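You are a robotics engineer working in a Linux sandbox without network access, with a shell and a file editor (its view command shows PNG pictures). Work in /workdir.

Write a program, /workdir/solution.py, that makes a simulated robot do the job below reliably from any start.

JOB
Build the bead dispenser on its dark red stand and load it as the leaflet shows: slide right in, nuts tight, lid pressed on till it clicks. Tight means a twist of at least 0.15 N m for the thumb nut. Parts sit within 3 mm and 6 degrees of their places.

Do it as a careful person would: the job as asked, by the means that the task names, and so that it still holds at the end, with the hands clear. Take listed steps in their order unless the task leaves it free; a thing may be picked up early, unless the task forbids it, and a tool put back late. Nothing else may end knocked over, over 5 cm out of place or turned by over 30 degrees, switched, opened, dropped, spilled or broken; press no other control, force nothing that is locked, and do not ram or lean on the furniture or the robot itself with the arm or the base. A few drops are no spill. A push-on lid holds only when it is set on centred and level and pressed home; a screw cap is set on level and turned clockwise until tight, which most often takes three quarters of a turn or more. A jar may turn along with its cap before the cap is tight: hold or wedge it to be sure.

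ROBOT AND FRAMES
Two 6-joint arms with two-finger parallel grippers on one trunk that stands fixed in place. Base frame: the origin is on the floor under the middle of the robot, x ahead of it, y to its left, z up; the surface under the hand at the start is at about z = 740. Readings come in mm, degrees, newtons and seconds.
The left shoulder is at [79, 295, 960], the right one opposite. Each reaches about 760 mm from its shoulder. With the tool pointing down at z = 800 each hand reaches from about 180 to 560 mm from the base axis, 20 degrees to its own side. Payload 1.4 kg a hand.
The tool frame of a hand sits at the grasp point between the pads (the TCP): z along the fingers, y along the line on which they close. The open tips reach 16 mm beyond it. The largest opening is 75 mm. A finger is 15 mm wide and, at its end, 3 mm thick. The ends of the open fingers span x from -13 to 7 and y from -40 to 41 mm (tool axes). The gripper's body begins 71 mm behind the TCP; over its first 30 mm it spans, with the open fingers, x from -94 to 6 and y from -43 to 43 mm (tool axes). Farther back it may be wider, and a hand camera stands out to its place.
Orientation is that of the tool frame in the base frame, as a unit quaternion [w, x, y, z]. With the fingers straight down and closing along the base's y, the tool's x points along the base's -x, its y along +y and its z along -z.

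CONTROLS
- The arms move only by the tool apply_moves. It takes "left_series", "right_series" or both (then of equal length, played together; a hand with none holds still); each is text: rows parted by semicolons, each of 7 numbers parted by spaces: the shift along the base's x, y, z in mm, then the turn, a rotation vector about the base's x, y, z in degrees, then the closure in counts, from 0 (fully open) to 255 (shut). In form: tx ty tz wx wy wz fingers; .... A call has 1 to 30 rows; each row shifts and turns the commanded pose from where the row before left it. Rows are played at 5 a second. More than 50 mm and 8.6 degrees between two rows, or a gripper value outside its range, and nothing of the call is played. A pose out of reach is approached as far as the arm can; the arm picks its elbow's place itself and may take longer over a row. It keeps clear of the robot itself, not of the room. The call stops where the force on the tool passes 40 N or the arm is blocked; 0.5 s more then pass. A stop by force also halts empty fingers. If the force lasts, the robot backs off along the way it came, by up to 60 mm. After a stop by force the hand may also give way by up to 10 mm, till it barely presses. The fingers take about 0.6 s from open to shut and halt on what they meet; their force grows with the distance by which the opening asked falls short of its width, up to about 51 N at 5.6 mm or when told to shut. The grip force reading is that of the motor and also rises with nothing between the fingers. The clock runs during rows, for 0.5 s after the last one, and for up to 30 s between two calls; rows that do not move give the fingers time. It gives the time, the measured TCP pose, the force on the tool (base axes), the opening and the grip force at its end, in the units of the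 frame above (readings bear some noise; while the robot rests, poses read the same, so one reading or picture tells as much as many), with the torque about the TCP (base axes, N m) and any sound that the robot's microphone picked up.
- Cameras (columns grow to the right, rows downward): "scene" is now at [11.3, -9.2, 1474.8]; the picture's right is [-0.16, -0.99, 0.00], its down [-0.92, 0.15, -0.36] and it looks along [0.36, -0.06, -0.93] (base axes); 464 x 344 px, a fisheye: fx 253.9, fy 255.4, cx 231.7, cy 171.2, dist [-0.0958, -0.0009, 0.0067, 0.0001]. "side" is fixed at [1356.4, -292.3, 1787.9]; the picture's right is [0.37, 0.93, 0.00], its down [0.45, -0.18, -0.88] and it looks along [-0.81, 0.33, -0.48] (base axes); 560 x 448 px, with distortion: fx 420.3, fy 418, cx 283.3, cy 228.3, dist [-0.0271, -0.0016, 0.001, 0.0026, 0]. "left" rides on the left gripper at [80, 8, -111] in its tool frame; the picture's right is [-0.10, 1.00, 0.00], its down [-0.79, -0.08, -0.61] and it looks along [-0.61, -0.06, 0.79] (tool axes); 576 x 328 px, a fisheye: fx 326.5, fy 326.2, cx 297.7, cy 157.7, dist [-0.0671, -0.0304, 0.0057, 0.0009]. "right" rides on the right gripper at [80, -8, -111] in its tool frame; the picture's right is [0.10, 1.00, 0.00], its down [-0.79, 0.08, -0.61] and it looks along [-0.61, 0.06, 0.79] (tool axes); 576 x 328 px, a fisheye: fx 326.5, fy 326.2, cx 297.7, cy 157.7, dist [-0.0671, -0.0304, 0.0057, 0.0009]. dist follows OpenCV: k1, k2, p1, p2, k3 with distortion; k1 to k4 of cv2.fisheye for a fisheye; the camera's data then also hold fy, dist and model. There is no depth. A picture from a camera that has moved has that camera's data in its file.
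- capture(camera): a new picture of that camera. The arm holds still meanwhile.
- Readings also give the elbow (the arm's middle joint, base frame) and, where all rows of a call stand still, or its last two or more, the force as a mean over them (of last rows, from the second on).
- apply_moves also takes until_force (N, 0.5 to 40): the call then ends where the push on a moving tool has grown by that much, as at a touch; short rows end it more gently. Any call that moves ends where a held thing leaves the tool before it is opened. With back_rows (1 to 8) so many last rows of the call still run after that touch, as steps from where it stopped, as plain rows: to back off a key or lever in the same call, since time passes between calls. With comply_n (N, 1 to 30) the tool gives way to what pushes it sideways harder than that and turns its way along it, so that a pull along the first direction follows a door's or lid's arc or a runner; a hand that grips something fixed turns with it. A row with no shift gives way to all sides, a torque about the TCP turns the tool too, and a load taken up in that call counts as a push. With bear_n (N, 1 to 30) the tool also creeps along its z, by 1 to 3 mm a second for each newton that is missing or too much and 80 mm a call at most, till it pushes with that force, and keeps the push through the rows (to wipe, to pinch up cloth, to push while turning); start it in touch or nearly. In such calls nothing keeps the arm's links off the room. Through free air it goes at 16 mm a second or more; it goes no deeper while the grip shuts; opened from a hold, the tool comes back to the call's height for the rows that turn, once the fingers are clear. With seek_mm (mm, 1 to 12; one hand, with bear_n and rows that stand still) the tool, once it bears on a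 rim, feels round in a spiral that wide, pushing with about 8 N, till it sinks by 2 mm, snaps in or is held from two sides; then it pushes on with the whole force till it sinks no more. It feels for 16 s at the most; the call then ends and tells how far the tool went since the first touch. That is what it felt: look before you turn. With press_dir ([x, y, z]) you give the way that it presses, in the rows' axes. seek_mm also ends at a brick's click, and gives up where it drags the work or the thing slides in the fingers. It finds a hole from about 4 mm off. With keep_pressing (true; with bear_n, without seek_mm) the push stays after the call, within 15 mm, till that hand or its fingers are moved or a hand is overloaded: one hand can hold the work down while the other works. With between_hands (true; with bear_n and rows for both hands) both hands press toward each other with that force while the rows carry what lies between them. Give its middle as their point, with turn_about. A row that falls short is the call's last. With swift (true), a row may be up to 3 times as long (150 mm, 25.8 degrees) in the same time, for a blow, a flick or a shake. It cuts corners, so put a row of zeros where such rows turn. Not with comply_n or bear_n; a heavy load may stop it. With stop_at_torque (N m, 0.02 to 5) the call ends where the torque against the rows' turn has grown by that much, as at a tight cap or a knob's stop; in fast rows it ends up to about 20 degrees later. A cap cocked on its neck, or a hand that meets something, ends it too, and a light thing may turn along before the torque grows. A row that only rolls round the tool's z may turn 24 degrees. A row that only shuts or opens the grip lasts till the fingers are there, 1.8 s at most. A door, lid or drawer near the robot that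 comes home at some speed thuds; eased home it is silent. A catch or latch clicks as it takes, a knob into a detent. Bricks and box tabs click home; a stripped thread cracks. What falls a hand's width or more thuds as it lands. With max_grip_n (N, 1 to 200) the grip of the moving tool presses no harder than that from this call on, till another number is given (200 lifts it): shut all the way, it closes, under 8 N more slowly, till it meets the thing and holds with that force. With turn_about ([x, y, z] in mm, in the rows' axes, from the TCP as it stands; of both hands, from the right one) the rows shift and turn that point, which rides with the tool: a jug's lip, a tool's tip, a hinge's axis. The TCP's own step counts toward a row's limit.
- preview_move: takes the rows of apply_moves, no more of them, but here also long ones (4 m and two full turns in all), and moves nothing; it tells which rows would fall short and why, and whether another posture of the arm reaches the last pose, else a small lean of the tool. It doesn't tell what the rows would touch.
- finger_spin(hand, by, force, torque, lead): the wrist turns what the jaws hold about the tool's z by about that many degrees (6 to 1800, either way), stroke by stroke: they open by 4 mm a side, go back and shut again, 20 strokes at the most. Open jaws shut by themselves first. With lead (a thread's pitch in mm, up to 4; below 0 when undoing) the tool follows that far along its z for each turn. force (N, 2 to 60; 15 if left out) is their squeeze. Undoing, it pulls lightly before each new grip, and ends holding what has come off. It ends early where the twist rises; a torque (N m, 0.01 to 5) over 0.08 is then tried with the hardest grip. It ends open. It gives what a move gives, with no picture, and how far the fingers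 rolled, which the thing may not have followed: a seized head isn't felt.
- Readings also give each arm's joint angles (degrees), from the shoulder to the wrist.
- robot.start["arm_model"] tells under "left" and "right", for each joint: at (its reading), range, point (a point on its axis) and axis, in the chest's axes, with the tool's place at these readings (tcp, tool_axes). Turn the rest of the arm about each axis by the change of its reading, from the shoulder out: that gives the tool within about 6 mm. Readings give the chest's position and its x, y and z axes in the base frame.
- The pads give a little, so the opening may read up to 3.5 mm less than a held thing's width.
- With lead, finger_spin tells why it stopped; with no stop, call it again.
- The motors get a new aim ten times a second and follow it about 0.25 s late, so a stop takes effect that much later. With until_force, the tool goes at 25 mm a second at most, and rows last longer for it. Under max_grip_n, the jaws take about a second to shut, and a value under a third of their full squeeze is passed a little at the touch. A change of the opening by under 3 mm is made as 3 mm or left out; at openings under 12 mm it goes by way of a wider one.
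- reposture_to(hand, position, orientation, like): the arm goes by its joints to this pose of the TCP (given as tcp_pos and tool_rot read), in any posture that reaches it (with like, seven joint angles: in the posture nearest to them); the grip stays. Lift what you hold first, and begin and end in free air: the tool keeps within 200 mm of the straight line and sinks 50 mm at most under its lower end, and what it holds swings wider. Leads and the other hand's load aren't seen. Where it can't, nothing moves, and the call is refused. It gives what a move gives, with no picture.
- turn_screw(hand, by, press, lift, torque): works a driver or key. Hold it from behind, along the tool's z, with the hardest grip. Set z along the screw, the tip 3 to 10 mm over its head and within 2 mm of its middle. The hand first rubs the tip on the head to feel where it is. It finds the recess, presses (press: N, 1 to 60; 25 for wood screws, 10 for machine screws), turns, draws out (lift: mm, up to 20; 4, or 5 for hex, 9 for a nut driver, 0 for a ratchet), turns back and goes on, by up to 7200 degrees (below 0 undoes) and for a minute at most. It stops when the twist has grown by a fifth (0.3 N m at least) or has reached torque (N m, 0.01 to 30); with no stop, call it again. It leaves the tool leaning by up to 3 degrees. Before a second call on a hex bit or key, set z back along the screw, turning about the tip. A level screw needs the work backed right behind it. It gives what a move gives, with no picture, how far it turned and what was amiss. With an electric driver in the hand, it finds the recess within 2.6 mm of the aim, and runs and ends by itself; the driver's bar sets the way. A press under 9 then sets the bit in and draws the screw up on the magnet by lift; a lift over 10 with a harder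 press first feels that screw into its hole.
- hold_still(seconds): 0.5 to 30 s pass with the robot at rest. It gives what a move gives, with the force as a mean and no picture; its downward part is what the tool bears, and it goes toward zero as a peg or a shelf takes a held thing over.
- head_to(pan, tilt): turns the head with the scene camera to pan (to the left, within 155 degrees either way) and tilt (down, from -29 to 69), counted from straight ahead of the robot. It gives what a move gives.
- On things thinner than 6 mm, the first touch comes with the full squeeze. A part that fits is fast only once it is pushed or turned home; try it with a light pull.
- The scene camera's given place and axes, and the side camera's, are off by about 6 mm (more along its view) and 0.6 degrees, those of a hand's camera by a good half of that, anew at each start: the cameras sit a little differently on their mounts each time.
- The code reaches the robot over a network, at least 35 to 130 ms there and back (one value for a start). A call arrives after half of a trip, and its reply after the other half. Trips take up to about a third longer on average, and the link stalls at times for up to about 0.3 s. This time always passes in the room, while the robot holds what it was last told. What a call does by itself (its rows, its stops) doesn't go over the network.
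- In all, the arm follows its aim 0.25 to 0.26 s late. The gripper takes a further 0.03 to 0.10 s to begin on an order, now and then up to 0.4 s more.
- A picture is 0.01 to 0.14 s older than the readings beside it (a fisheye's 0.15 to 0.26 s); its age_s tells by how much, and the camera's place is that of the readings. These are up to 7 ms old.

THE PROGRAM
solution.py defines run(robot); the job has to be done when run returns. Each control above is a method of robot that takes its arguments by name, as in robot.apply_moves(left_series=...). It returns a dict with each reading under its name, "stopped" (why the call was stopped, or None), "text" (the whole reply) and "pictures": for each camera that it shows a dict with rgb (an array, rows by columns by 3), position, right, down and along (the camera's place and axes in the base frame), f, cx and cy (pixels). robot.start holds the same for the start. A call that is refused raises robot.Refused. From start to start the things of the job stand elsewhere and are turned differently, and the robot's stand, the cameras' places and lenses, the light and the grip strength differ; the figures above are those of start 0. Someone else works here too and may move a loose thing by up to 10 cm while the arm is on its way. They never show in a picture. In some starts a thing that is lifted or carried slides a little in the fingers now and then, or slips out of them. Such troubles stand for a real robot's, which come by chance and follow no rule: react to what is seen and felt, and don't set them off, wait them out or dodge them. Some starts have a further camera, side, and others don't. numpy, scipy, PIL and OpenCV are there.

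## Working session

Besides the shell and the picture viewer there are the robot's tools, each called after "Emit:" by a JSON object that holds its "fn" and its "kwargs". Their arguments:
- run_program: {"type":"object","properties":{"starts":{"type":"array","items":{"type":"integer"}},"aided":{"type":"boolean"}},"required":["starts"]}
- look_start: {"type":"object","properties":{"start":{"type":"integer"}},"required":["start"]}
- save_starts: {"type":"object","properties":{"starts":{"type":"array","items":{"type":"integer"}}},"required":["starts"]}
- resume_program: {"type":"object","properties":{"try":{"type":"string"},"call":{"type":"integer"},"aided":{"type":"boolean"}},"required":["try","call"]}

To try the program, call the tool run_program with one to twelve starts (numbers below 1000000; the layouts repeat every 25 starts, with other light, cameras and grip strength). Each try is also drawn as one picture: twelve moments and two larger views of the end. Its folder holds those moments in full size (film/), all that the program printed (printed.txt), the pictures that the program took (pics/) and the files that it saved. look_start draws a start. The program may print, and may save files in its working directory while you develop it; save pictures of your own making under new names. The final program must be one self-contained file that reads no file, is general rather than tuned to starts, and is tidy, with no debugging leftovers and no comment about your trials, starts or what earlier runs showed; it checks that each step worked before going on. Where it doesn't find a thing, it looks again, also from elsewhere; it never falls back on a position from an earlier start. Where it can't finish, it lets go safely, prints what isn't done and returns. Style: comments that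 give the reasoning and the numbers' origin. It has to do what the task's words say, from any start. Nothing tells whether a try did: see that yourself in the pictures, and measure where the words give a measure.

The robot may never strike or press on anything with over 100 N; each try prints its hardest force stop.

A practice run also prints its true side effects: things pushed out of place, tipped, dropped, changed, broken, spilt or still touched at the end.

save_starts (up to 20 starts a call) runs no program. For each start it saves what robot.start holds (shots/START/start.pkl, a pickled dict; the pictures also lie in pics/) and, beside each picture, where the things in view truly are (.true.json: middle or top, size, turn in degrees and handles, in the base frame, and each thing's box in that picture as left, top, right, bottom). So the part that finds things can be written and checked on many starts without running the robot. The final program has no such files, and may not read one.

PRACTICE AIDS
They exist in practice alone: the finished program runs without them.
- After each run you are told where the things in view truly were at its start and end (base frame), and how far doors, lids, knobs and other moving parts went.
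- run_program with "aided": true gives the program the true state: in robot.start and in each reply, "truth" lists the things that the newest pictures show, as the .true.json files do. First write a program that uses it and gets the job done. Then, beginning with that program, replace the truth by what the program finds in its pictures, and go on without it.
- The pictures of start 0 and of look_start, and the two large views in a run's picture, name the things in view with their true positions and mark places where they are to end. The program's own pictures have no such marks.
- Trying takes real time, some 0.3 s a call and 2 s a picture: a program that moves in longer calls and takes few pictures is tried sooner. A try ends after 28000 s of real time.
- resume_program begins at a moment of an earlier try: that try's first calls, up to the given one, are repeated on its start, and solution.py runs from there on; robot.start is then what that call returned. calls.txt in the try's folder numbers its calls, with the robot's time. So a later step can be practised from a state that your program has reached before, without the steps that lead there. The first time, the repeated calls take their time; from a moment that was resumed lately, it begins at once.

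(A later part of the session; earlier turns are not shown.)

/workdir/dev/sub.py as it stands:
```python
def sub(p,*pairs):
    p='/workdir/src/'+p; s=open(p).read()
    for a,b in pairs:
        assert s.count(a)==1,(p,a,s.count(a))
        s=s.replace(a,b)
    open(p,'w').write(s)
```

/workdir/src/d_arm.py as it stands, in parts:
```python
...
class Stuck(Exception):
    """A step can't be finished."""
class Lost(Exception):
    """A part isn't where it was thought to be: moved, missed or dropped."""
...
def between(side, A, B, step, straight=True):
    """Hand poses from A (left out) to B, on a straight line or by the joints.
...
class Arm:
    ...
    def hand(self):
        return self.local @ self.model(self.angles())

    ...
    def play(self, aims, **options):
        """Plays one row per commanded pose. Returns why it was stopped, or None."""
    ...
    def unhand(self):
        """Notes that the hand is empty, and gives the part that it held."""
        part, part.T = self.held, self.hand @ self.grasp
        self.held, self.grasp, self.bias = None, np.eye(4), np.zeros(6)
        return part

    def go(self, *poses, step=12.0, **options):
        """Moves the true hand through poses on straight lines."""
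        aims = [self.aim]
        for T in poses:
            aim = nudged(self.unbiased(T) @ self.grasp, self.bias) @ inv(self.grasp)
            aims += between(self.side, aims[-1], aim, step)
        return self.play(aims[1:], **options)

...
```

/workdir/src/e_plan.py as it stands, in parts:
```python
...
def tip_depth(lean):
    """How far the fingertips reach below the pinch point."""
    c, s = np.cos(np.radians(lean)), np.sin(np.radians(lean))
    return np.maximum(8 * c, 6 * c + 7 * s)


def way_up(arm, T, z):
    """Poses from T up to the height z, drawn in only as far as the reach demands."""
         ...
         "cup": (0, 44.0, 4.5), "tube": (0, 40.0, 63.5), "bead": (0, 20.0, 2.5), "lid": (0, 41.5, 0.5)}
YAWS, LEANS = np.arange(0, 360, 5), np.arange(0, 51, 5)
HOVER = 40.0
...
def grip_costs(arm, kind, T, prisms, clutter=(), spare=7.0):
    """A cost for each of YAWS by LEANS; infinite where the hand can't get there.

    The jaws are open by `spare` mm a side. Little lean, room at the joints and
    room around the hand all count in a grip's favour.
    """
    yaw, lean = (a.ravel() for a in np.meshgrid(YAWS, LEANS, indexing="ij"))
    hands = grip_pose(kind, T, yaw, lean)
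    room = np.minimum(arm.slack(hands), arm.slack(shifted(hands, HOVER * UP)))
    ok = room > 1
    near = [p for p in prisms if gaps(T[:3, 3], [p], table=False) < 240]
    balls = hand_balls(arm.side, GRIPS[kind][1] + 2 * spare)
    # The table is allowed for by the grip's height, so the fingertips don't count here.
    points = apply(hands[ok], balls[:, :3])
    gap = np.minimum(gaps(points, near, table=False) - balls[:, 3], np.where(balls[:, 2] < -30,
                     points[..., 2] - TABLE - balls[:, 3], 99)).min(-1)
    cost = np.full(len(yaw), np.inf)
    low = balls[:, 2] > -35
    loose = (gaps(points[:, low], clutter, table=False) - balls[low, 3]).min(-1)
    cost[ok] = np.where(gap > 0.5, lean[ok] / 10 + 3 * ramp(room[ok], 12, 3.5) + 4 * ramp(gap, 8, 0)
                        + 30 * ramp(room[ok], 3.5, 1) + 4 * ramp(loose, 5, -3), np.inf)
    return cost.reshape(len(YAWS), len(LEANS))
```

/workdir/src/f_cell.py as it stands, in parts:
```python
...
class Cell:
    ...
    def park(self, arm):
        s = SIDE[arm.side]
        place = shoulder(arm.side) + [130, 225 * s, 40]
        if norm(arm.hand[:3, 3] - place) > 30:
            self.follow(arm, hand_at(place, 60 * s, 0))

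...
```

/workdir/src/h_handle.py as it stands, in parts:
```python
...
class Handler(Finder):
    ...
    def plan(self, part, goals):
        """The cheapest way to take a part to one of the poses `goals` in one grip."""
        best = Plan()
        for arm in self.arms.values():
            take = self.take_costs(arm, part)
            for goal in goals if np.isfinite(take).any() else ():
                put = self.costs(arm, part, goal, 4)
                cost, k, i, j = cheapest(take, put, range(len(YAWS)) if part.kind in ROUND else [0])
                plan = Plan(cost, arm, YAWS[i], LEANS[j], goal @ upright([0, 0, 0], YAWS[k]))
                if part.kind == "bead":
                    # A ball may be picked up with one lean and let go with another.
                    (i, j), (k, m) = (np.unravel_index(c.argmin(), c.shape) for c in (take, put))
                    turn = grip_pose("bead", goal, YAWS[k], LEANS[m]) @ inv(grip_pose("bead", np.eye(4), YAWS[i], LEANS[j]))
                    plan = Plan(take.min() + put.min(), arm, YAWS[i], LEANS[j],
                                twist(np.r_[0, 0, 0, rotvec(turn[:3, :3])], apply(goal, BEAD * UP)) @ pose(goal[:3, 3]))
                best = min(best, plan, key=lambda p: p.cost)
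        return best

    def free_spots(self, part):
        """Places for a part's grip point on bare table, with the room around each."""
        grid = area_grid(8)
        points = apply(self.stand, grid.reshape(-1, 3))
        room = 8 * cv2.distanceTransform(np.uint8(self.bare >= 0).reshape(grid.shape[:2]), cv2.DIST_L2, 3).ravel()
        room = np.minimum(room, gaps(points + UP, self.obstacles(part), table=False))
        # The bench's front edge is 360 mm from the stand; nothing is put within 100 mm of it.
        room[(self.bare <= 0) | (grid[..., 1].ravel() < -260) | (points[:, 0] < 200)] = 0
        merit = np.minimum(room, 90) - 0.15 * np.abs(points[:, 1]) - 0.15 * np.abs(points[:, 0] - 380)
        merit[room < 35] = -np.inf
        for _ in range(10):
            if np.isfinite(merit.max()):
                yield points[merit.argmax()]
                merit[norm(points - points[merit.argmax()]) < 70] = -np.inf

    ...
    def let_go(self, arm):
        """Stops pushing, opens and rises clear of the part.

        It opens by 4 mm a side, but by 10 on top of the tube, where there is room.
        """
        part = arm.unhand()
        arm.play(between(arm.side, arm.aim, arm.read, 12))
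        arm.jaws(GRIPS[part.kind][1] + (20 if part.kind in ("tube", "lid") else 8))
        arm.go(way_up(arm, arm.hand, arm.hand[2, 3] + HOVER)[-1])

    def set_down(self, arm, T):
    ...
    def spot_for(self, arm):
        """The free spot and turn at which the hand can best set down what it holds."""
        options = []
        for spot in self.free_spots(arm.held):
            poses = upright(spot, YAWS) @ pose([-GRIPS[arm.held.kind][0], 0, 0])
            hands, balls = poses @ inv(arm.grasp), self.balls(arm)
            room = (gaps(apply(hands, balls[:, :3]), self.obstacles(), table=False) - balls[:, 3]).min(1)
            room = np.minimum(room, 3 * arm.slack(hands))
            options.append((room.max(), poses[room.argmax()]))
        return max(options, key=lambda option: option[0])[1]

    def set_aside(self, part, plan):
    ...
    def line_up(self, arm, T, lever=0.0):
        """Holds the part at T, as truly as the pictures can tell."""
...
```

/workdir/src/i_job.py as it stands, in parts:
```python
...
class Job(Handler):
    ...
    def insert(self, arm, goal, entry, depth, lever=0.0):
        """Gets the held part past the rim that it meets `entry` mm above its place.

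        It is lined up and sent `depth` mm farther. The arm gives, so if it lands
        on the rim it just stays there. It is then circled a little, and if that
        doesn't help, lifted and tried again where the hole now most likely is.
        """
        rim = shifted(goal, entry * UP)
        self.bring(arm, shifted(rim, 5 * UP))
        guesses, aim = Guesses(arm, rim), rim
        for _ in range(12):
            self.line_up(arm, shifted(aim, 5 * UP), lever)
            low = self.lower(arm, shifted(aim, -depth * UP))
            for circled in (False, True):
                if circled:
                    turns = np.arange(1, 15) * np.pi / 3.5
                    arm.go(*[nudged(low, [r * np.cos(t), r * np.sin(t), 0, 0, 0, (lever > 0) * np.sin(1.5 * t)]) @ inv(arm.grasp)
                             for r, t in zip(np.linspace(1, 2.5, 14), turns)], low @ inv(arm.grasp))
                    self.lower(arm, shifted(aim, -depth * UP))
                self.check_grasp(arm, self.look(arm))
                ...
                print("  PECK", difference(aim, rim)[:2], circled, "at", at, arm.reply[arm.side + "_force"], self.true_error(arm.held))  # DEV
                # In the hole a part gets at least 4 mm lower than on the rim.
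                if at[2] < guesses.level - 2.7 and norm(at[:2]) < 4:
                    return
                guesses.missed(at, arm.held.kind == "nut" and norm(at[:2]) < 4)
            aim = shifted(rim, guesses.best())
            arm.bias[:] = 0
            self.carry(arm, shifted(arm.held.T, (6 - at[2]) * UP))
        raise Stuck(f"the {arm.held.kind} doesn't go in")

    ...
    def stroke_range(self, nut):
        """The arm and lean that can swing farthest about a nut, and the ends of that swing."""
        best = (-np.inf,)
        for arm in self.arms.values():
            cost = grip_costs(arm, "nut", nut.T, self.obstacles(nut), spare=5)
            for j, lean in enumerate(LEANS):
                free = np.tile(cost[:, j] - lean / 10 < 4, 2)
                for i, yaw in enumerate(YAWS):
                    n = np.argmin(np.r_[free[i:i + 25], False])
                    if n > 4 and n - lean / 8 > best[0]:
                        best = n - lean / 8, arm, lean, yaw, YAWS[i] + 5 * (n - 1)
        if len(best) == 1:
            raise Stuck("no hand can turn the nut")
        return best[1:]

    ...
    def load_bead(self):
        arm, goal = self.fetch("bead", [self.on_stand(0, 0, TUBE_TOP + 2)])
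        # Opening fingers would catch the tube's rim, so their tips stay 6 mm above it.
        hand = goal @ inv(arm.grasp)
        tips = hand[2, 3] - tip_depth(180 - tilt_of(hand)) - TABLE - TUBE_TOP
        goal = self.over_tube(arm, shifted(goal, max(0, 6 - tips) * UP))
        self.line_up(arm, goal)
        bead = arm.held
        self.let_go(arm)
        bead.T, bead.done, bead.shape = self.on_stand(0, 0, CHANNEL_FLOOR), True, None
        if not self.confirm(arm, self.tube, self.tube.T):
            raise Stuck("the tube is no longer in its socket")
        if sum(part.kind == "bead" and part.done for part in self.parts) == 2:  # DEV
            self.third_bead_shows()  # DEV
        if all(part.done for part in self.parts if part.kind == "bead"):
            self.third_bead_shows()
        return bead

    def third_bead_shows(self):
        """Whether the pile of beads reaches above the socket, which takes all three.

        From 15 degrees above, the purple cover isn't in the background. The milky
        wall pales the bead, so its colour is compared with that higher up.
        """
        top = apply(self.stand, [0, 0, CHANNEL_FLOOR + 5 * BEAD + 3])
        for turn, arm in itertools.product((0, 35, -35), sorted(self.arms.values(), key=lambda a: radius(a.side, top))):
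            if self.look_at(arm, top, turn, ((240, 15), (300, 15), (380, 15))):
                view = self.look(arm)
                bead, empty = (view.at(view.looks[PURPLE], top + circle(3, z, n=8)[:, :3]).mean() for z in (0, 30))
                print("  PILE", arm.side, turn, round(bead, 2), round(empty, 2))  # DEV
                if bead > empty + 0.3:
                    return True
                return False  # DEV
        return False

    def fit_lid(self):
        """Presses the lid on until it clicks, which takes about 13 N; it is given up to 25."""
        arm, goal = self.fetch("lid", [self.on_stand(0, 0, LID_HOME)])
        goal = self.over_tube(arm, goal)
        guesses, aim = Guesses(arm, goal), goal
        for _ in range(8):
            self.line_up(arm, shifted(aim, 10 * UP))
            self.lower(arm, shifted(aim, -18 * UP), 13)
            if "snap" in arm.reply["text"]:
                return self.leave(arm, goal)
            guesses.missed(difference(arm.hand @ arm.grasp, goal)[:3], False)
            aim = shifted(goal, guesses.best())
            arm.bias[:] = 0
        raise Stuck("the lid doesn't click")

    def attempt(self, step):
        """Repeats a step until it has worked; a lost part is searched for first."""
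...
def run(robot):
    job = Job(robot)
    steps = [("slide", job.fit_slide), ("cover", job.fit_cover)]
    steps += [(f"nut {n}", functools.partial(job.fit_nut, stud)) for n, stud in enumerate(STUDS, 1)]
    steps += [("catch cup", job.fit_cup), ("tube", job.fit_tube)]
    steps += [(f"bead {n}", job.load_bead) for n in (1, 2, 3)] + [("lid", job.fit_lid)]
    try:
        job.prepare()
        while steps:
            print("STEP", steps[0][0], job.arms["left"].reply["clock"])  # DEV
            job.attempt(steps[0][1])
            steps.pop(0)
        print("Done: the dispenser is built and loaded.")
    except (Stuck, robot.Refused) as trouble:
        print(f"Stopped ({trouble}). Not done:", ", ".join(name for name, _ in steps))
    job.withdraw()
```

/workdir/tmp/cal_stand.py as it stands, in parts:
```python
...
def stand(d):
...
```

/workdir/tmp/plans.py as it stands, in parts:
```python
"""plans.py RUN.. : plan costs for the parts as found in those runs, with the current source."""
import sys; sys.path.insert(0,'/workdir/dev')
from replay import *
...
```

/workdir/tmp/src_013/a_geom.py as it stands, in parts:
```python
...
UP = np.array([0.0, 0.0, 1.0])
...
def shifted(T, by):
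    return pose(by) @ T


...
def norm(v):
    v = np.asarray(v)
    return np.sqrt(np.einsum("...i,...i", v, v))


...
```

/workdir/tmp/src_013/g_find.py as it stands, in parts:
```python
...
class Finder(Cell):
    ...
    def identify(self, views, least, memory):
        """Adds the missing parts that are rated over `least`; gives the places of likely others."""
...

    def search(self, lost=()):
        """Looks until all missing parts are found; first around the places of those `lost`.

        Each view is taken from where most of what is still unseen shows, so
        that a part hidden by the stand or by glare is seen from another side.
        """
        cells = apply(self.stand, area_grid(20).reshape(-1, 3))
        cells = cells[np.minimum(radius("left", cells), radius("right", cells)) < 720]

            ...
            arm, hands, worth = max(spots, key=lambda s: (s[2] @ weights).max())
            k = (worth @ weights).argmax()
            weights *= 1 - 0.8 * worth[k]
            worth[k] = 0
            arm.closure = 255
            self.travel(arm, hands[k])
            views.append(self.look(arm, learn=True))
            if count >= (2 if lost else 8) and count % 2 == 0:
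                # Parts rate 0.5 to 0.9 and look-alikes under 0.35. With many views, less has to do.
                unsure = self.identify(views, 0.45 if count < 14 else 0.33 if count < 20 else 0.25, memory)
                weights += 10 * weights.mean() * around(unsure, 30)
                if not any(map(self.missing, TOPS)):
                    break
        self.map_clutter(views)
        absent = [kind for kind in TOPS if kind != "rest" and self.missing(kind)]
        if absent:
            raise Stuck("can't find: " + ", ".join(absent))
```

```bash
cd /workdir/dev; cat > /tmp/e1.py <<'E'
import sys; sys.path.insert(0,'/workdir/dev')
from sub import sub
sub('e_plan.py',
('''    return np.maximum(8 * c, 6 * c + 7 * s)''','''    return np.maximum(8 * c - 5 * np.minimum(s, 0), 6 * c + 7 * s)'''),
('''YAWS, LEANS = np.arange(0, 360, 5), np.arange(0, 51, 5)''',
 '''# Leaning outward reaches farther; leaning back keeps the camera off the robot's beam.
YAWS, LEANS = np.arange(0, 360, 5), np.arange(-25, 51, 5)'''),
('''lean[ok] / 10 + 3''','''np.abs(lean[ok]) / 10 + (lean[ok] < 0) + 3'''),
)
sub('h_handle.py',
('''        part = arm.unhand()
        arm.play(between(arm.side, arm.aim, arm.read, 12))
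''','''        arm.play(between(arm.side, arm.aim, arm.read, 12))
        part = arm.unhand()
'''),
('''        return max(options, key=lambda option: option[0])[1]
''','''        if not options:
            raise Stuck("there is no free spot on the table")
        return max(options, key=lambda option: option[0])[1]

    def put_back(self, arm):
        """Sets the held part down on the table, and gives it."""
        part = arm.held
        arm.go(way_up(arm, arm.hand, arm.hand[2, 3] + HOVER)[-1])
        self.set_down(arm, self.spot_for(arm))
        return part
'''),
)
sub('i_job.py',
('''        for _ in range(12):
            self.line_up(arm, shifted(aim, 5 * UP), lever)''','''        for _ in range(10):
            self.line_up(arm, shifted(aim, 5 * UP), lever)'''),
('''        raise Stuck(f"the {arm.held.kind} doesn't go in")''','''        raise Lost(self.put_back(arm), "it didn't go in, and needs a new grip")'''),
('''        raise Stuck("the lid doesn't click")''','''        raise Lost(self.put_back(arm), "it didn't click, and needs a new grip")'''),
('''            for j, lean in enumerate(LEANS):
                free = np.tile(cost[:, j] - lean / 10 < 4, 2)''','''            for lean in LEANS[LEANS >= 0]:
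                free = np.tile(cost[:, LEANS == lean].ravel() - lean / 10 < 4, 2)'''),
('''        self.line_up(arm, goal)
        bead = arm.held
        self.let_go(arm)
''','''        bead = arm.held
        try:
            self.line_up(arm, goal)
            self.let_go(arm)
        except Lost:
            # The mouth is 5 mm wider than a bead all round, so one that slips here falls in.
            if norm(bead.T[:2, 3] - goal[:2, 3]) > 5:
                raise
'''),
('''        if sum(part.kind == "bead" and part.done for part in self.parts) == 2:  # DEV
            self.third_bead_shows()  # DEV
        if all(part.done for part in self.parts if part.kind == "bead"):
            self.third_bead_shows()
        return bead
''','''        return bead

    def count_beads(self):
        """Checks that the tube holds all three beads, and loads any that went astray."""
        if self.third_bead_shows():
            return True
        counted = next(part for part in self.parts if part.kind == "bead" and part.done)
        self.parts.remove(counted)
        try:
            self.search([self.stand[:3, 3]], strict=True)
        except Stuck:
            print("The top bead doesn't show in the tube, but none lies about either.")
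            self.parts.append(counted)
            return True
        self.attempt(self.load_bead)
        return False
'''),
('''                return False  # DEV
''',''),
('''        for arm in self.arms.values():
            part = arm.held
            try:
                if part:
                    arm.go(way_up(arm, arm.hand, arm.hand[2, 3] + HOVER)[-1])
                    self.set_down(arm, self.spot_for(arm))
            except Lost as trouble:
                print("Dropped the", trouble)
        for arm in self.arms.values():
            self.park(arm)
''','''        moves = [functools.partial(self.put_back, arm) for arm in self.arms.values() if arm.held]
        for move in moves + [functools.partial(self.park, arm) for arm in self.arms.values()]:
            try:
                move()
            except (Lost, Stuck, self.robot.Refused) as trouble:
                print(f"Trouble while withdrawing ({trouble}).")
'''),
(''' for n in (1, 2, 3)] + [("lid", job.fit_lid)]''',''' for n in (1, 2, 3)]
    steps += [("count of the beads", job.count_beads), ("lid", job.fit_lid)]'''),
('''    except (Stuck, robot.Refused) as trouble:
        print(f"Stopped''','''    except (Stuck, robot.Refused, np.linalg.LinAlgError) as trouble:
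        print(f"Stopped'''),
)
sub('g_find.py',
('''    def search(self, lost=()):''','''    def search(self, lost=(), strict=False):'''),
('''                # Parts rate 0.5 to 0.9 and look-alikes under 0.35. With many views, less has to do.
                unsure = self.identify(views, 0.45 if count < 14 else 0.33 if count < 20 else 0.25, memory)''',
'''                # Parts rate 0.5 to 0.9 and look-alikes under 0.35. With many views less
                # has to do, unless it is in doubt whether a part is missing at all.
                unsure = self.identify(views, 0.45 if strict or count < 14 else 0.33 if count < 20 else 0.25, memory)'''),
)
E
python3 /tmp/e1.py; cd ..; ./build.sh dev; python3 tmp/plans.py runs/015_start17
```

```text
2069 solution.py
runs/015_start17
   slide [443.  -5. 740.] 0.0 right 0 180 | aside 0.0 ('right', array([352., -18.]))
   cover [ 623. -195.  742.] 5.9 right 25 145 | aside 6.0 ('right', array([409., -18.]))
   nut [ 564. -361.  739.] 0.8 right 0 20 | aside 0.8 ('right', array([409., -18.]))
   nut [ 409. -143.  740.] 0.0 right 0 55 | aside 0.0 ('right', array([409., -18.]))
   cup [ 441. -470.  740.] 2.6 right 5 90 | aside 2.6 ('right', array([409., -18.]))
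   tube [ 324. -569.  740.] 0.0 right 0 20 | aside 0.0 ('right', array([409., -18.]))
   bead [ 229. -372.  740.] 3.0 right -20 180 | aside 6.0 ('right', array([409., -18.]))
   bead [ 160. -511.  740.] 3.5 right -25 5 | aside 5.9 ('right', array([409., -18.]))
   bead [ 303. -408.  740.] 1.6 right 15 150 | aside 3.1 ('right', array([409., -18.]))
   lid [ 275. -505.  742.] 0.0 right 0 20 | aside 0.0 ('right', array([409., -18.]))
```

Emit:
{"fn": "run_program", "kwargs": {"starts": [3,5,14,0,27,42], "aided": true}}

```text
start 3: the program ran to its end; ended at 3138 s after 1853 calls; force stops 0; side effects: none; picture: runs/016_start3/film.png
truly, at the start (base frame, mm): dispenser slide middle [402.0, 277.0, 759.0], turned 88.0 degrees; dispenser cover middle [628.0, 183.0, 750.0], turned 76.0 degrees; dispenser tube middle [552.0, -107.0, 781.0], turned 164.0 degrees; catch cup middle [306.0, -82.0, 749.0], turned -45.0 degrees; gumball bead middle [492.0, -2.0, 754.0], turned -109.0 degrees; gumball bead middle [452.0, -139.0, 762.0], turned -141.0 degrees; gumball bead middle [405.0, -196.0, 750.0], turned 139.0 degrees; thumb nut middle [413.0, 54.0, 747.0], turned -170.0 degrees; thumb nut middle [518.0, 218.0, 747.0], turned -85.0 degrees; dispenser lid middle [491.0, -271.0, 746.0], turned 12.0 degrees; capsule cup middle [535.0, -448.0, 754.0], turned -90.0 degrees; capsule cup middle [580.0, -375.0, 754.0], turned -90.0 degrees; puffy flower charm middle [594.0, -535.0, 746.0], turned -60.0 degrees; capsule cup middle [615.0, -450.0, 754.0], turned -90.0 degrees; bead rest middle [470.0, -152.0, 747.0], turned -92.0 degrees; puffy heart charm middle [605.0, -600.0, 746.0], turned -85.0 degrees
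truly, at the end (base frame, mm): dispenser slide middle [555.0, 13.0, 819.0], turned -90.0 degrees; dispenser cover middle [555.0, 29.0, 832.0], turned 90.0 degrees; dispenser tube middle [556.0, 29.0, 868.0], turned 167.0 degrees; catch cup middle [481.0, -5.0, 756.0], turned 114.0 degrees; gumball bead middle [556.0, 30.0, 849.0], turned 15.0 degrees; thumb nut middle [527.0, 75.0, 834.0], turned 141.0 degrees; thumb nut middle [583.0, -15.0, 834.0], turned -143.0 degrees; dispenser lid middle [378.0, -289.0, 746.0], turned -97.0 degrees; capsule cup middle [535.0, -448.0, 754.0], turned -90.0 degrees

start 5: the program ran to its end; ended at 1072 s after 644 calls; force stops 0; side effects: none; picture: runs/016_start5/film.png
truly, at the start (base frame, mm): dispenser slide middle [372.0, 205.0, 759.0], turned 133.0 degrees; dispenser cover middle [564.0, 185.0, 750.0], turned -129.0 degrees; dispenser tube middle [599.0, 32.0, 781.0], turned -90.0 degrees; catch cup middle [338.0, -22.0, 749.0], turned 53.0 degrees; gumball bead middle [442.0, 9.0, 754.0], turned -131.0 degrees; gumball bead middle [364.0, -208.0, 750.0], turned 92.0 degrees; gumball bead middle [396.0, -301.0, 750.0], turned 30.0 degrees; thumb nut middle [460.0, 131.0, 747.0], turned -64.0 degrees; thumb nut middle [608.0, 83.0, 747.0], turned -155.0 degrees; dispenser lid middle [536.0, -218.0, 746.0], turned 169.0 degrees; bead rest middle [438.0, -249.0, 747.0], turned -91.0 degrees
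truly, at the end (base frame, mm): dispenser slide middle [505.0, -37.0, 819.0], turned -90.0 degrees; dispenser cover middle [504.0, -20.0, 832.0], turned -90.0 degrees; dispenser tube middle [505.0, -20.0, 868.0], turned -90.0 degrees; catch cup middle [428.0, -54.0, 753.0], turned 53.0 degrees; gumball bead middle [505.0, -19.0, 849.0], turned 74.0 degrees; gumball bead middle [504.0, -21.0, 830.0], turned 36.0 degrees; gumball bead middle [506.0, -19.0, 810.0], turned -163.0 degrees; thumb nut middle [533.0, -65.0, 834.0], turned -99.0 degrees; thumb nut middle [477.0, 25.0, 834.0], turned 163.0 degrees; dispenser lid middle [505.0, -20.0, 910.0], turned 172.0 degrees; capsule cup middle [485.0, -498.0, 754.0], turned -90.0 degrees; capsule cup middle [530.0, -425.0, 754.0], turned -90.0 degrees

start 14: the program ran to its end; ended at 1048 s after 633 calls; force stops 0; side effects: none; picture: runs/016_start14/film.png
truly, at the start (base frame, mm): dispenser slide middle [291.0, 345.0, 759.0], turned 80.0 degrees; dispenser cover middle [556.0, 239.0, 750.0], turned -178.0 degrees; dispenser tube middle [327.0, -252.0, 781.0], turned -106.0 degrees; catch cup middle [606.0, 29.0, 749.0], turned -134.0 degrees; gumball bead middle [517.0, -105.0, 764.0], turned -85.0 degrees; gumball bead middle [522.0, -155.0, 764.0], turned -85.0 degrees; gumball bead middle [547.0, -298.0, 750.0], turned 108.0 degrees; thumb nut middle [332.0, 221.0, 747.0], turned -155.0 degrees; thumb nut middle [329.0, 133.0, 747.0], turned -176.0 degrees; dispenser lid middle [602.0, -109.0, 746.0], turned 93.0 degrees; capsule cup middle [485.0, -398.0, 754.0], turned -90.0 degrees; puffy flower charm middle [544.0, -485.0, 746.0], turned -60.0 degrees; capsule cup middle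 [530.0, -326.0, 754.0], turned -90.0 degrees; puffy heart charm middle [555.0, -550.0, 746.0], turned -85.0 degrees; capsule cup middle [565.0, -400.0, 754.0], turned -90.0 degrees; puffy butterfly charm middle [551.0, -610.0, 746.0], turned -78.0 degrees
truly, at the end (base frame, mm): dispenser slide middle [505.0, 62.0, 819.0], turned -90.0 degrees; dispenser cover middle [505.0, 79.0, 832.0], turned 91.0 degrees; dispenser tube middle [506.0, 79.0, 868.0], turned -106.0 degrees; catch cup middle [430.0, 46.0, 754.0], turned -42.0 degrees; gumball bead middle [506.0, 80.0, 849.0], turned 141.0 degrees; gumball bead middle [505.0, 78.0, 830.0], turned -42.0 degrees; gumball bead middle [506.0, 82.0, 810.0], turned 41.0 degrees; thumb nut middle [477.0, 125.0, 834.0], turned 118.0 degrees; thumb nut middle [533.0, 35.0, 834.0], turned 135.0 degrees; dispenser lid middle [506.0, 79.0, 910.0], turned 97.0 degrees; capsule cup middle [485.0, -398.0, 754.0], turned -90.0 degrees; puffy flower charm middle [544.0, -485.0, 746.0], turned -60.0 degrees; puffy heart charm middle [555.0, -550.0, 746.0], turned -85.0 degrees; puffy butterfly charm middle [551.0, -610.0, 746.0], turned -78.0 degrees

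start 0: the simulator could not run this start; take another

start 27: the program ran to its end; ended at 1232 s after 738 calls; force stops 0; side effects: none; picture: runs/016_start27/film.png
truly, at the start (base frame, mm): dispenser slide middle [445.0, 218.0, 759.0], turned 172.0 degrees; dispenser cover middle [643.0, 270.0, 750.0], turned -59.0 degrees; dispenser tube middle [526.0, -206.0, 781.0], turned 151.0 degrees; catch cup middle [576.0, -349.0, 749.0], turned 116.0 degrees; gumball bead middle [418.0, -58.0, 762.0], turned -36.0 degrees; gumball bead middle [382.0, -129.0, 750.0], turned 36.0 degrees; gumball bead middle [472.0, -279.0, 750.0], turned 12.0 degrees; thumb nut middle [493.0, 161.0, 747.0], turned 75.0 degrees; dispenser lid middle [636.0, -162.0, 746.0], turned 64.0 degrees; bead rest middle [425.0, -131.0, 747.0], turned -76.0 degrees
truly, at the end (base frame, mm): dispenser slide middle [605.0, -37.0, 819.0], turned -90.0 degrees; dispenser cover middle [604.0, -19.0, 832.0], turned -90.0 degrees; dispenser tube middle [605.0, -19.0, 868.0], turned 150.0 degrees; catch cup middle [529.0, -54.0, 753.0], turned 157.0 degrees; gumball bead middle [606.0, -20.0, 849.0], turned 113.0 degrees; thumb nut middle [633.0, -65.0, 834.0], turned 19.0 degrees; thumb nut middle [577.0, 25.0, 834.0], turned 159.0 degrees; dispenser lid middle [605.0, -19.0, 910.0], turned 66.0 degrees

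start 42: the program ran to its end; ended at 1101 s after 628 calls; force stops 0; side effects: none; picture: runs/016_start42/film.png
truly, at the start (base frame, mm): dispenser slide middle [443.0, -5.0, 759.0], turned -41.0 degrees; dispenser cover middle [622.0, -198.0, 750.0], turned -134.0 degrees; dispenser tube middle [312.0, -568.0, 781.0], turned -179.0 degrees; catch cup middle [429.0, -471.0, 749.0], turned 89.0 degrees; gumball bead middle [291.0, -412.0, 762.0], turned 145.0 degrees; gumball bead middle [224.0, -370.0, 750.0], turned 89.0 degrees; gumball bead middle [149.0, -507.0, 750.0], turned -72.0 degrees; thumb nut middle [406.0, -145.0, 747.0], turned -140.0 degrees; thumb nut middle [555.0, -362.0, 747.0], turned 136.0 degrees; dispenser lid middle [264.0, -503.0, 746.0], turned -145.0 degrees; bead rest middle [226.0, -445.0, 747.0], turned -135.0 degrees; dispenser leaflet middle [494.0, -642.0, 873.0], turned -139.0 degrees; capsule cup middle [145.0, -675.0, 754.0], turned -135.0 degrees; capsule cup middle [62.0, -695.0, 754.0], turned -135.0 degrees
truly, at the end (base frame, mm): dispenser slide middle [401.0, -383.0, 819.0], turned -135.0 degrees; dispenser cover middle [414.0, -372.0, 832.0], turned -135.0 degrees; dispenser tube middle [415.0, -372.0, 868.0], turned -178.0 degrees; catch cup middle [337.0, -342.0, 753.0], turned -120.0 degrees; gumball bead middle [412.0, -370.0, 810.0], turned 105.0 degrees; gumball bead middle [413.0, -371.0, 849.0], turned -91.0 degrees; gumball bead middle [416.0, -372.0, 829.0], turned -67.0 degrees; thumb nut middle [402.0, -423.0, 834.0], turned -168.0 degrees; thumb nut middle [426.0, -320.0, 834.0], turned 76.0 degrees; dispenser lid middle [415.0, -372.0, 910.0], turned -119.0 degrees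; bead rest middle [226.0, -445.0, 747.0], turned -135.0 degrees; capsule cup middle [145.0, -675.0, 754.0], turned -135.0 degrees; capsule cup middle [62.0, -695.0, 754.0], turned -135.0 degrees; capsule cup middle [117.0, -753.0, 754.0], turned -135.0 degrees; dispenser leaflet middle [494.0, -642.0, 873.0], turned -139.0 degrees; puffy flower charm middle [43.0, -798.0, 746.0], turned -105.0 degrees
```

```bash
cd /workdir; cat > dev/sum.sh <<'E'
#!/bin/bash
for r in "$@"; do echo "== $r"; grep -E "^(STEP|TAKE|ASIDE|TIGHTEN|LAG|Looking|Stopped|Dropped|Done|Trace|The top|Trouble|REFUSED)|PECK|PILE|  left [a-z]" $r/out.txt | cut -c1-150; done
E
chmod +x dev/sum.sh; dev/sum.sh runs/016_start3 | awk 'NR<100' ; ls runs/016_start0; free -m
```

```text
== runs/016_start3
STEP slide 100.5
ASIDE [329.08  97.08 740.  ]
TAKE slide left 7.5 0 0 [397.41 284.09 741.21]
TAKE slide right 7.5 35 145 [328.78  97.5  740.  ]
  PECK [0. 0.] False at [ 0.76  1.24 -5.98] [-1.1, 1.0, -0.3] TRUE [ 0.3  0.4 -0.2] tilt 1
  left slide 0.99 87 [ 0.25 -1.27  0.15  0.22 -0.16  0.08] TRUE [ 0.8  0.2 -0.3] tilt 0
STEP cover 147.2
TAKE cover left 6.1 30 240 [621.14 185.4  739.3 ]
  PECK [0. 0.] False at [ 1.18  0.24 -5.18] [-7.3, 4.5, -0.9] TRUE [ 0.2  0.1 -0.2] tilt 0
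  left cover 0.69 104 [ 0.12 -0.    0.61 -0.01 -0.35 -0.29] TRUE [ 0.5 -0.9  0.7] tilt 0
STEP nut 1 225.6
TAKE nut left 10.6 40 60 [521.65 222.47 739.4 ]
  PECK [0. 0.] False at [ 1.02 -0.66 -4.9 ] [-1.6, 1.1, 2.8] TRUE [1.2 1.  0.1] tilt 0
  left nut 0.73 97 [ 0.02 -0.02  0.25 -0.03  0.39  0.  ] TRUE [0.5 0.1 0.3] tilt 0
TIGHTEN left 50 10 105
  left nut 0.7 88 [-0.4   0.66  0.2  -0.07 -0.31 -0.  ] TRUE [-0.2 -0.5  0.9] tilt 0
TIGHTEN left 50 10 105
  left nut 0.71 99 [-0.39  0.26 -0.09 -0.33  0.52 -0.  ] TRUE [ 0.2 -0.3  0.6] tilt 0
  left nut 0.69 99 [-0.52  0.27 -0.09 -0.19  0.62 -0.  ] TRUE [ 0.2 -0.5  0.6] tilt 0
STEP nut 2 684.2
TAKE nut left 4.8 0 165 [413.32  59.89 740.02]
  PECK [0. 0.] False at [ 0.41 -1.13 -1.42] [4.4, -0.1, 9.6] TRUE [-2.4  0.4 -1.4] tilt 2
  PECK [0. 0.] True at [ 0.53 -1.79 -1.35] [5.1, -1.7, 9.9] TRUE [-1.8  0.5 -1.4] tilt 2
  PECK [-0.14  0.71] False at [ 0.05  2.   -5.98] [6.2, -1.6, 5.6] TRUE [-1.6  0.  -1. ] tilt 0
  left nut 0.71 66 [ 0.11  2.36  0.99 -0.53  0.29 -0.  ] TRUE [-1.9  0.1  1. ] tilt 0
  left nut 0.86 98 [ 0.29  0.76 -0.09 -0.28  1.27 -0.  ] TRUE [-0.3  0.4 -0.1] tilt 0
TIGHTEN left 25 0 120
  left nut 0.87 94 [ 0.1   0.54 -0.25 -0.98  0.31 -0.  ] TRUE [-0.2  0.1  0.4] tilt 0
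TIGHTEN left 25 0 120
  left nut 0.87 88 [ 0.5   0.65 -0.78  0.07  1.4  -0.  ] TRUE [-0.2  0.7 -0.1] tilt 0
  left nut 0.88 87 [ 0.42  0.69 -0.79 -0.22  2.06 -0.  ] TRUE [-0.2  0.7 -0.1] tilt 0
STEP catch cup 1262.6
ASIDE [354.12  25.69 740.  ]
TAKE bead left 19.4 40 90 [491.3    1.73 743.92]
TAKE cup left 2.4 0 140 [301.91 -73.33 741.07]
  left cup 0.73 42 [ 0.47 -0.89  0.51 -0.73 -0.82  0.  ] TRUE [-0.  -1.3 -2.2] tilt 7
STEP tube 1332.5
TAKE tube left 9.4 45 60 [ 548.59 -103.46  740.46]
  PECK [0. 0.] False at [ 4.55  0.11 -0.14] [0.9, -0.3, 7.9] TRUE [-2.2 -0.3  0.1] tilt 2
  PECK [0. 0.] True at [ 5.18  1.62 -0.11] [2.6, -0.8, 5.7] TRUE [-1.8 -0.   0.2] tilt 2
  PECK [0.01 0.01] False at [3.4  0.34 0.57] [1.4, -0.7, 8.2] TRUE [-2.5 -0.4 -0.1] tilt 1
  PECK [0.01 0.01] True at [-0.47  2.31 -5.43] [0.5, 0.6, 2.0] TRUE [-3.1 -0.2  0.9] tilt 1
  left tube 0.49 101 [ 0.35  0.25  0.68 -1.21  0.18  0.  ] TRUE [-1.6  0.5  1.4] tilt 0
STEP bead 1 1401.6
TAKE bead left 4.8 0 0 [352.84  24.03 740.  ]
  left tube 0.66 67 [-0.05  2.33 -0.56 -1.6  -0.13  0.  ] TRUE [-4.  -0.2  0.1] tilt 0
STEP bead 2 1438.8
TAKE bead right 5.8 0 0 [ 401.43 -192.86  739.84]
  left tube 0.45 72 [ 0.78  0.46  2.08  0.4  -0.07 -0.  ] TRUE [-0.7  0.7  2.8] tilt 0
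STEP bead 3 1445.9
TAKE bead right 7.8 0 5 [ 445.74 -136.78  750.78]
  left tube 0.59 66 [ 1.03 -0.29  1.69  0.76 -0.29 -0.  ] TRUE [0.3 0.8 2.4] tilt 0
STEP count of the beads 1445.9
  PILE left 0 0.65 0.0
STEP lid 1516.1
TAKE lid right 11.6 45 125 [ 477.32 -269.58  740.78]
Looking again for the lid: it didn't click, and needs a new grip
TAKE lid right 11.6 45 125 [ 371.87 -285.74  739.53]
Looking again for the lid: it didn't click, and needs a new grip
TAKE lid right 11.6 45 125 [ 373.91 -285.49  739.64]
Looking again for the lid: it didn't click, and needs a new grip
TAKE lid right 11.6 45 125 [ 370.79 -286.77  739.73]
Looking again for the lid: it didn't click, and needs a new grip
TAKE lid right 11.6 45 125 [ 373.53 -289.08  739.68]
Looking again for the lid: it didn't click, and needs a new grip
TAKE lid right 11.6 45 125 [ 372.   -287.63  739.84]
Looking again for the lid: it didn't click, and needs a new grip
Stopped (it went wrong six times). Not done: lid
out.txt
pics
printed.txt
solution.py
               total        used        free      shared  buff/cache   available
Mem:            3984         333        3651          13         223        3651
Swap:              0           0           0
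```

```bash
cd /workdir; ls -l --time-style=full-iso runs/016_*/{out.txt,solution.py,log.pkl} runs/015_*/{out.txt,solution.py} 2>/dev/null| awk '{print $5,$7,$9}'; tail -5 runs/016_start0/out.txt; cat runs/016_start0/printed.txt | tail; ls runs/016_start0/pics | wc -l; grep cpu runs/016*/out.txt; for r in runs/016*; do echo $r $(ls $r/pics | grep -c png); done
```

```text
1201 17:11:25.533096833 runs/015_start0/out.txt
98372 17:08:07.732167513 runs/015_start0/solution.py
15748 17:28:42.228354741 runs/015_start14/out.txt
98372 17:08:08.533396425 runs/015_start14/solution.py
21495 17:28:31.320543851 runs/015_start17/out.txt
98372 17:10:02.192896360 runs/015_start17/solution.py
20661 17:36:12.513901472 runs/015_start2/out.txt
98372 17:08:08.414560132 runs/015_start2/solution.py
32776 17:49:30.412419383 runs/015_start3/out.txt
98372 17:09:55.590106984 runs/015_start3/solution.py
25230 17:32:14.128031391 runs/015_start5/out.txt
98372 17:08:07.844856996 runs/015_start5/solution.py
12616 18:28:54.780920896 runs/016_start0/out.txt
100470 18:03:04.375990117 runs/016_start0/solution.py
44499317 18:34:48.482979267 runs/016_start14/log.pkl
21074 18:34:48.450603846 runs/016_start14/out.txt
100470 18:03:03.002305039 runs/016_start14/solution.py
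46232295 18:39:52.338990373 runs/016_start27/log.pkl
21383 18:39:52.319780594 runs/016_start27/out.txt
100470 18:04:44.378865317 runs/016_start27/solution.py
86606115 21:30:01.207363498 runs/016_start3/log.pkl
79065 21:30:01.146992950 runs/016_start3/out.txt
100470 18:03:04.773427694 runs/016_start3/solution.py
43922912 18:36:22.066982687 runs/016_start42/log.pkl
20416 18:36:22.044491797 runs/016_start42/out.txt
100470 18:03:05.834337290 runs/016_start42/solution.py
47863850 18:35:48.742981469 runs/016_start5/log.pkl
21182 18:35:48.723829223 runs/016_start5/out.txt
100470 18:04:35.787076159 runs/016_start5/solution.py
STEP catch cup 846.7
TAKE cup left 13.4 25 50 [617.26  74.94 739.48]
  refit 0.76 0.38 44 [-1.77 -0.92  5.57 -0.03  0.05  0.  ]
  refit 0.43 0.28 22 [-0.52 -0.77 -0.27 -0.02 -0.03  0.  ]
Looking again for the cup: the hand can't get down to it
148
runs/016_start14/out.txt:cpu 25.161688136
runs/016_start27/out.txt:cpu 26.299254616
runs/016_start3/out.txt:cpu 1689.608316115
runs/016_start42/out.txt:cpu 25.670248053
runs/016_start5/out.txt:cpu 25.598345337
runs/016_start0 74
runs/016_start14 135
runs/016_start27 145
runs/016_start3 267
runs/016_start42 134
runs/016_start5 145
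```

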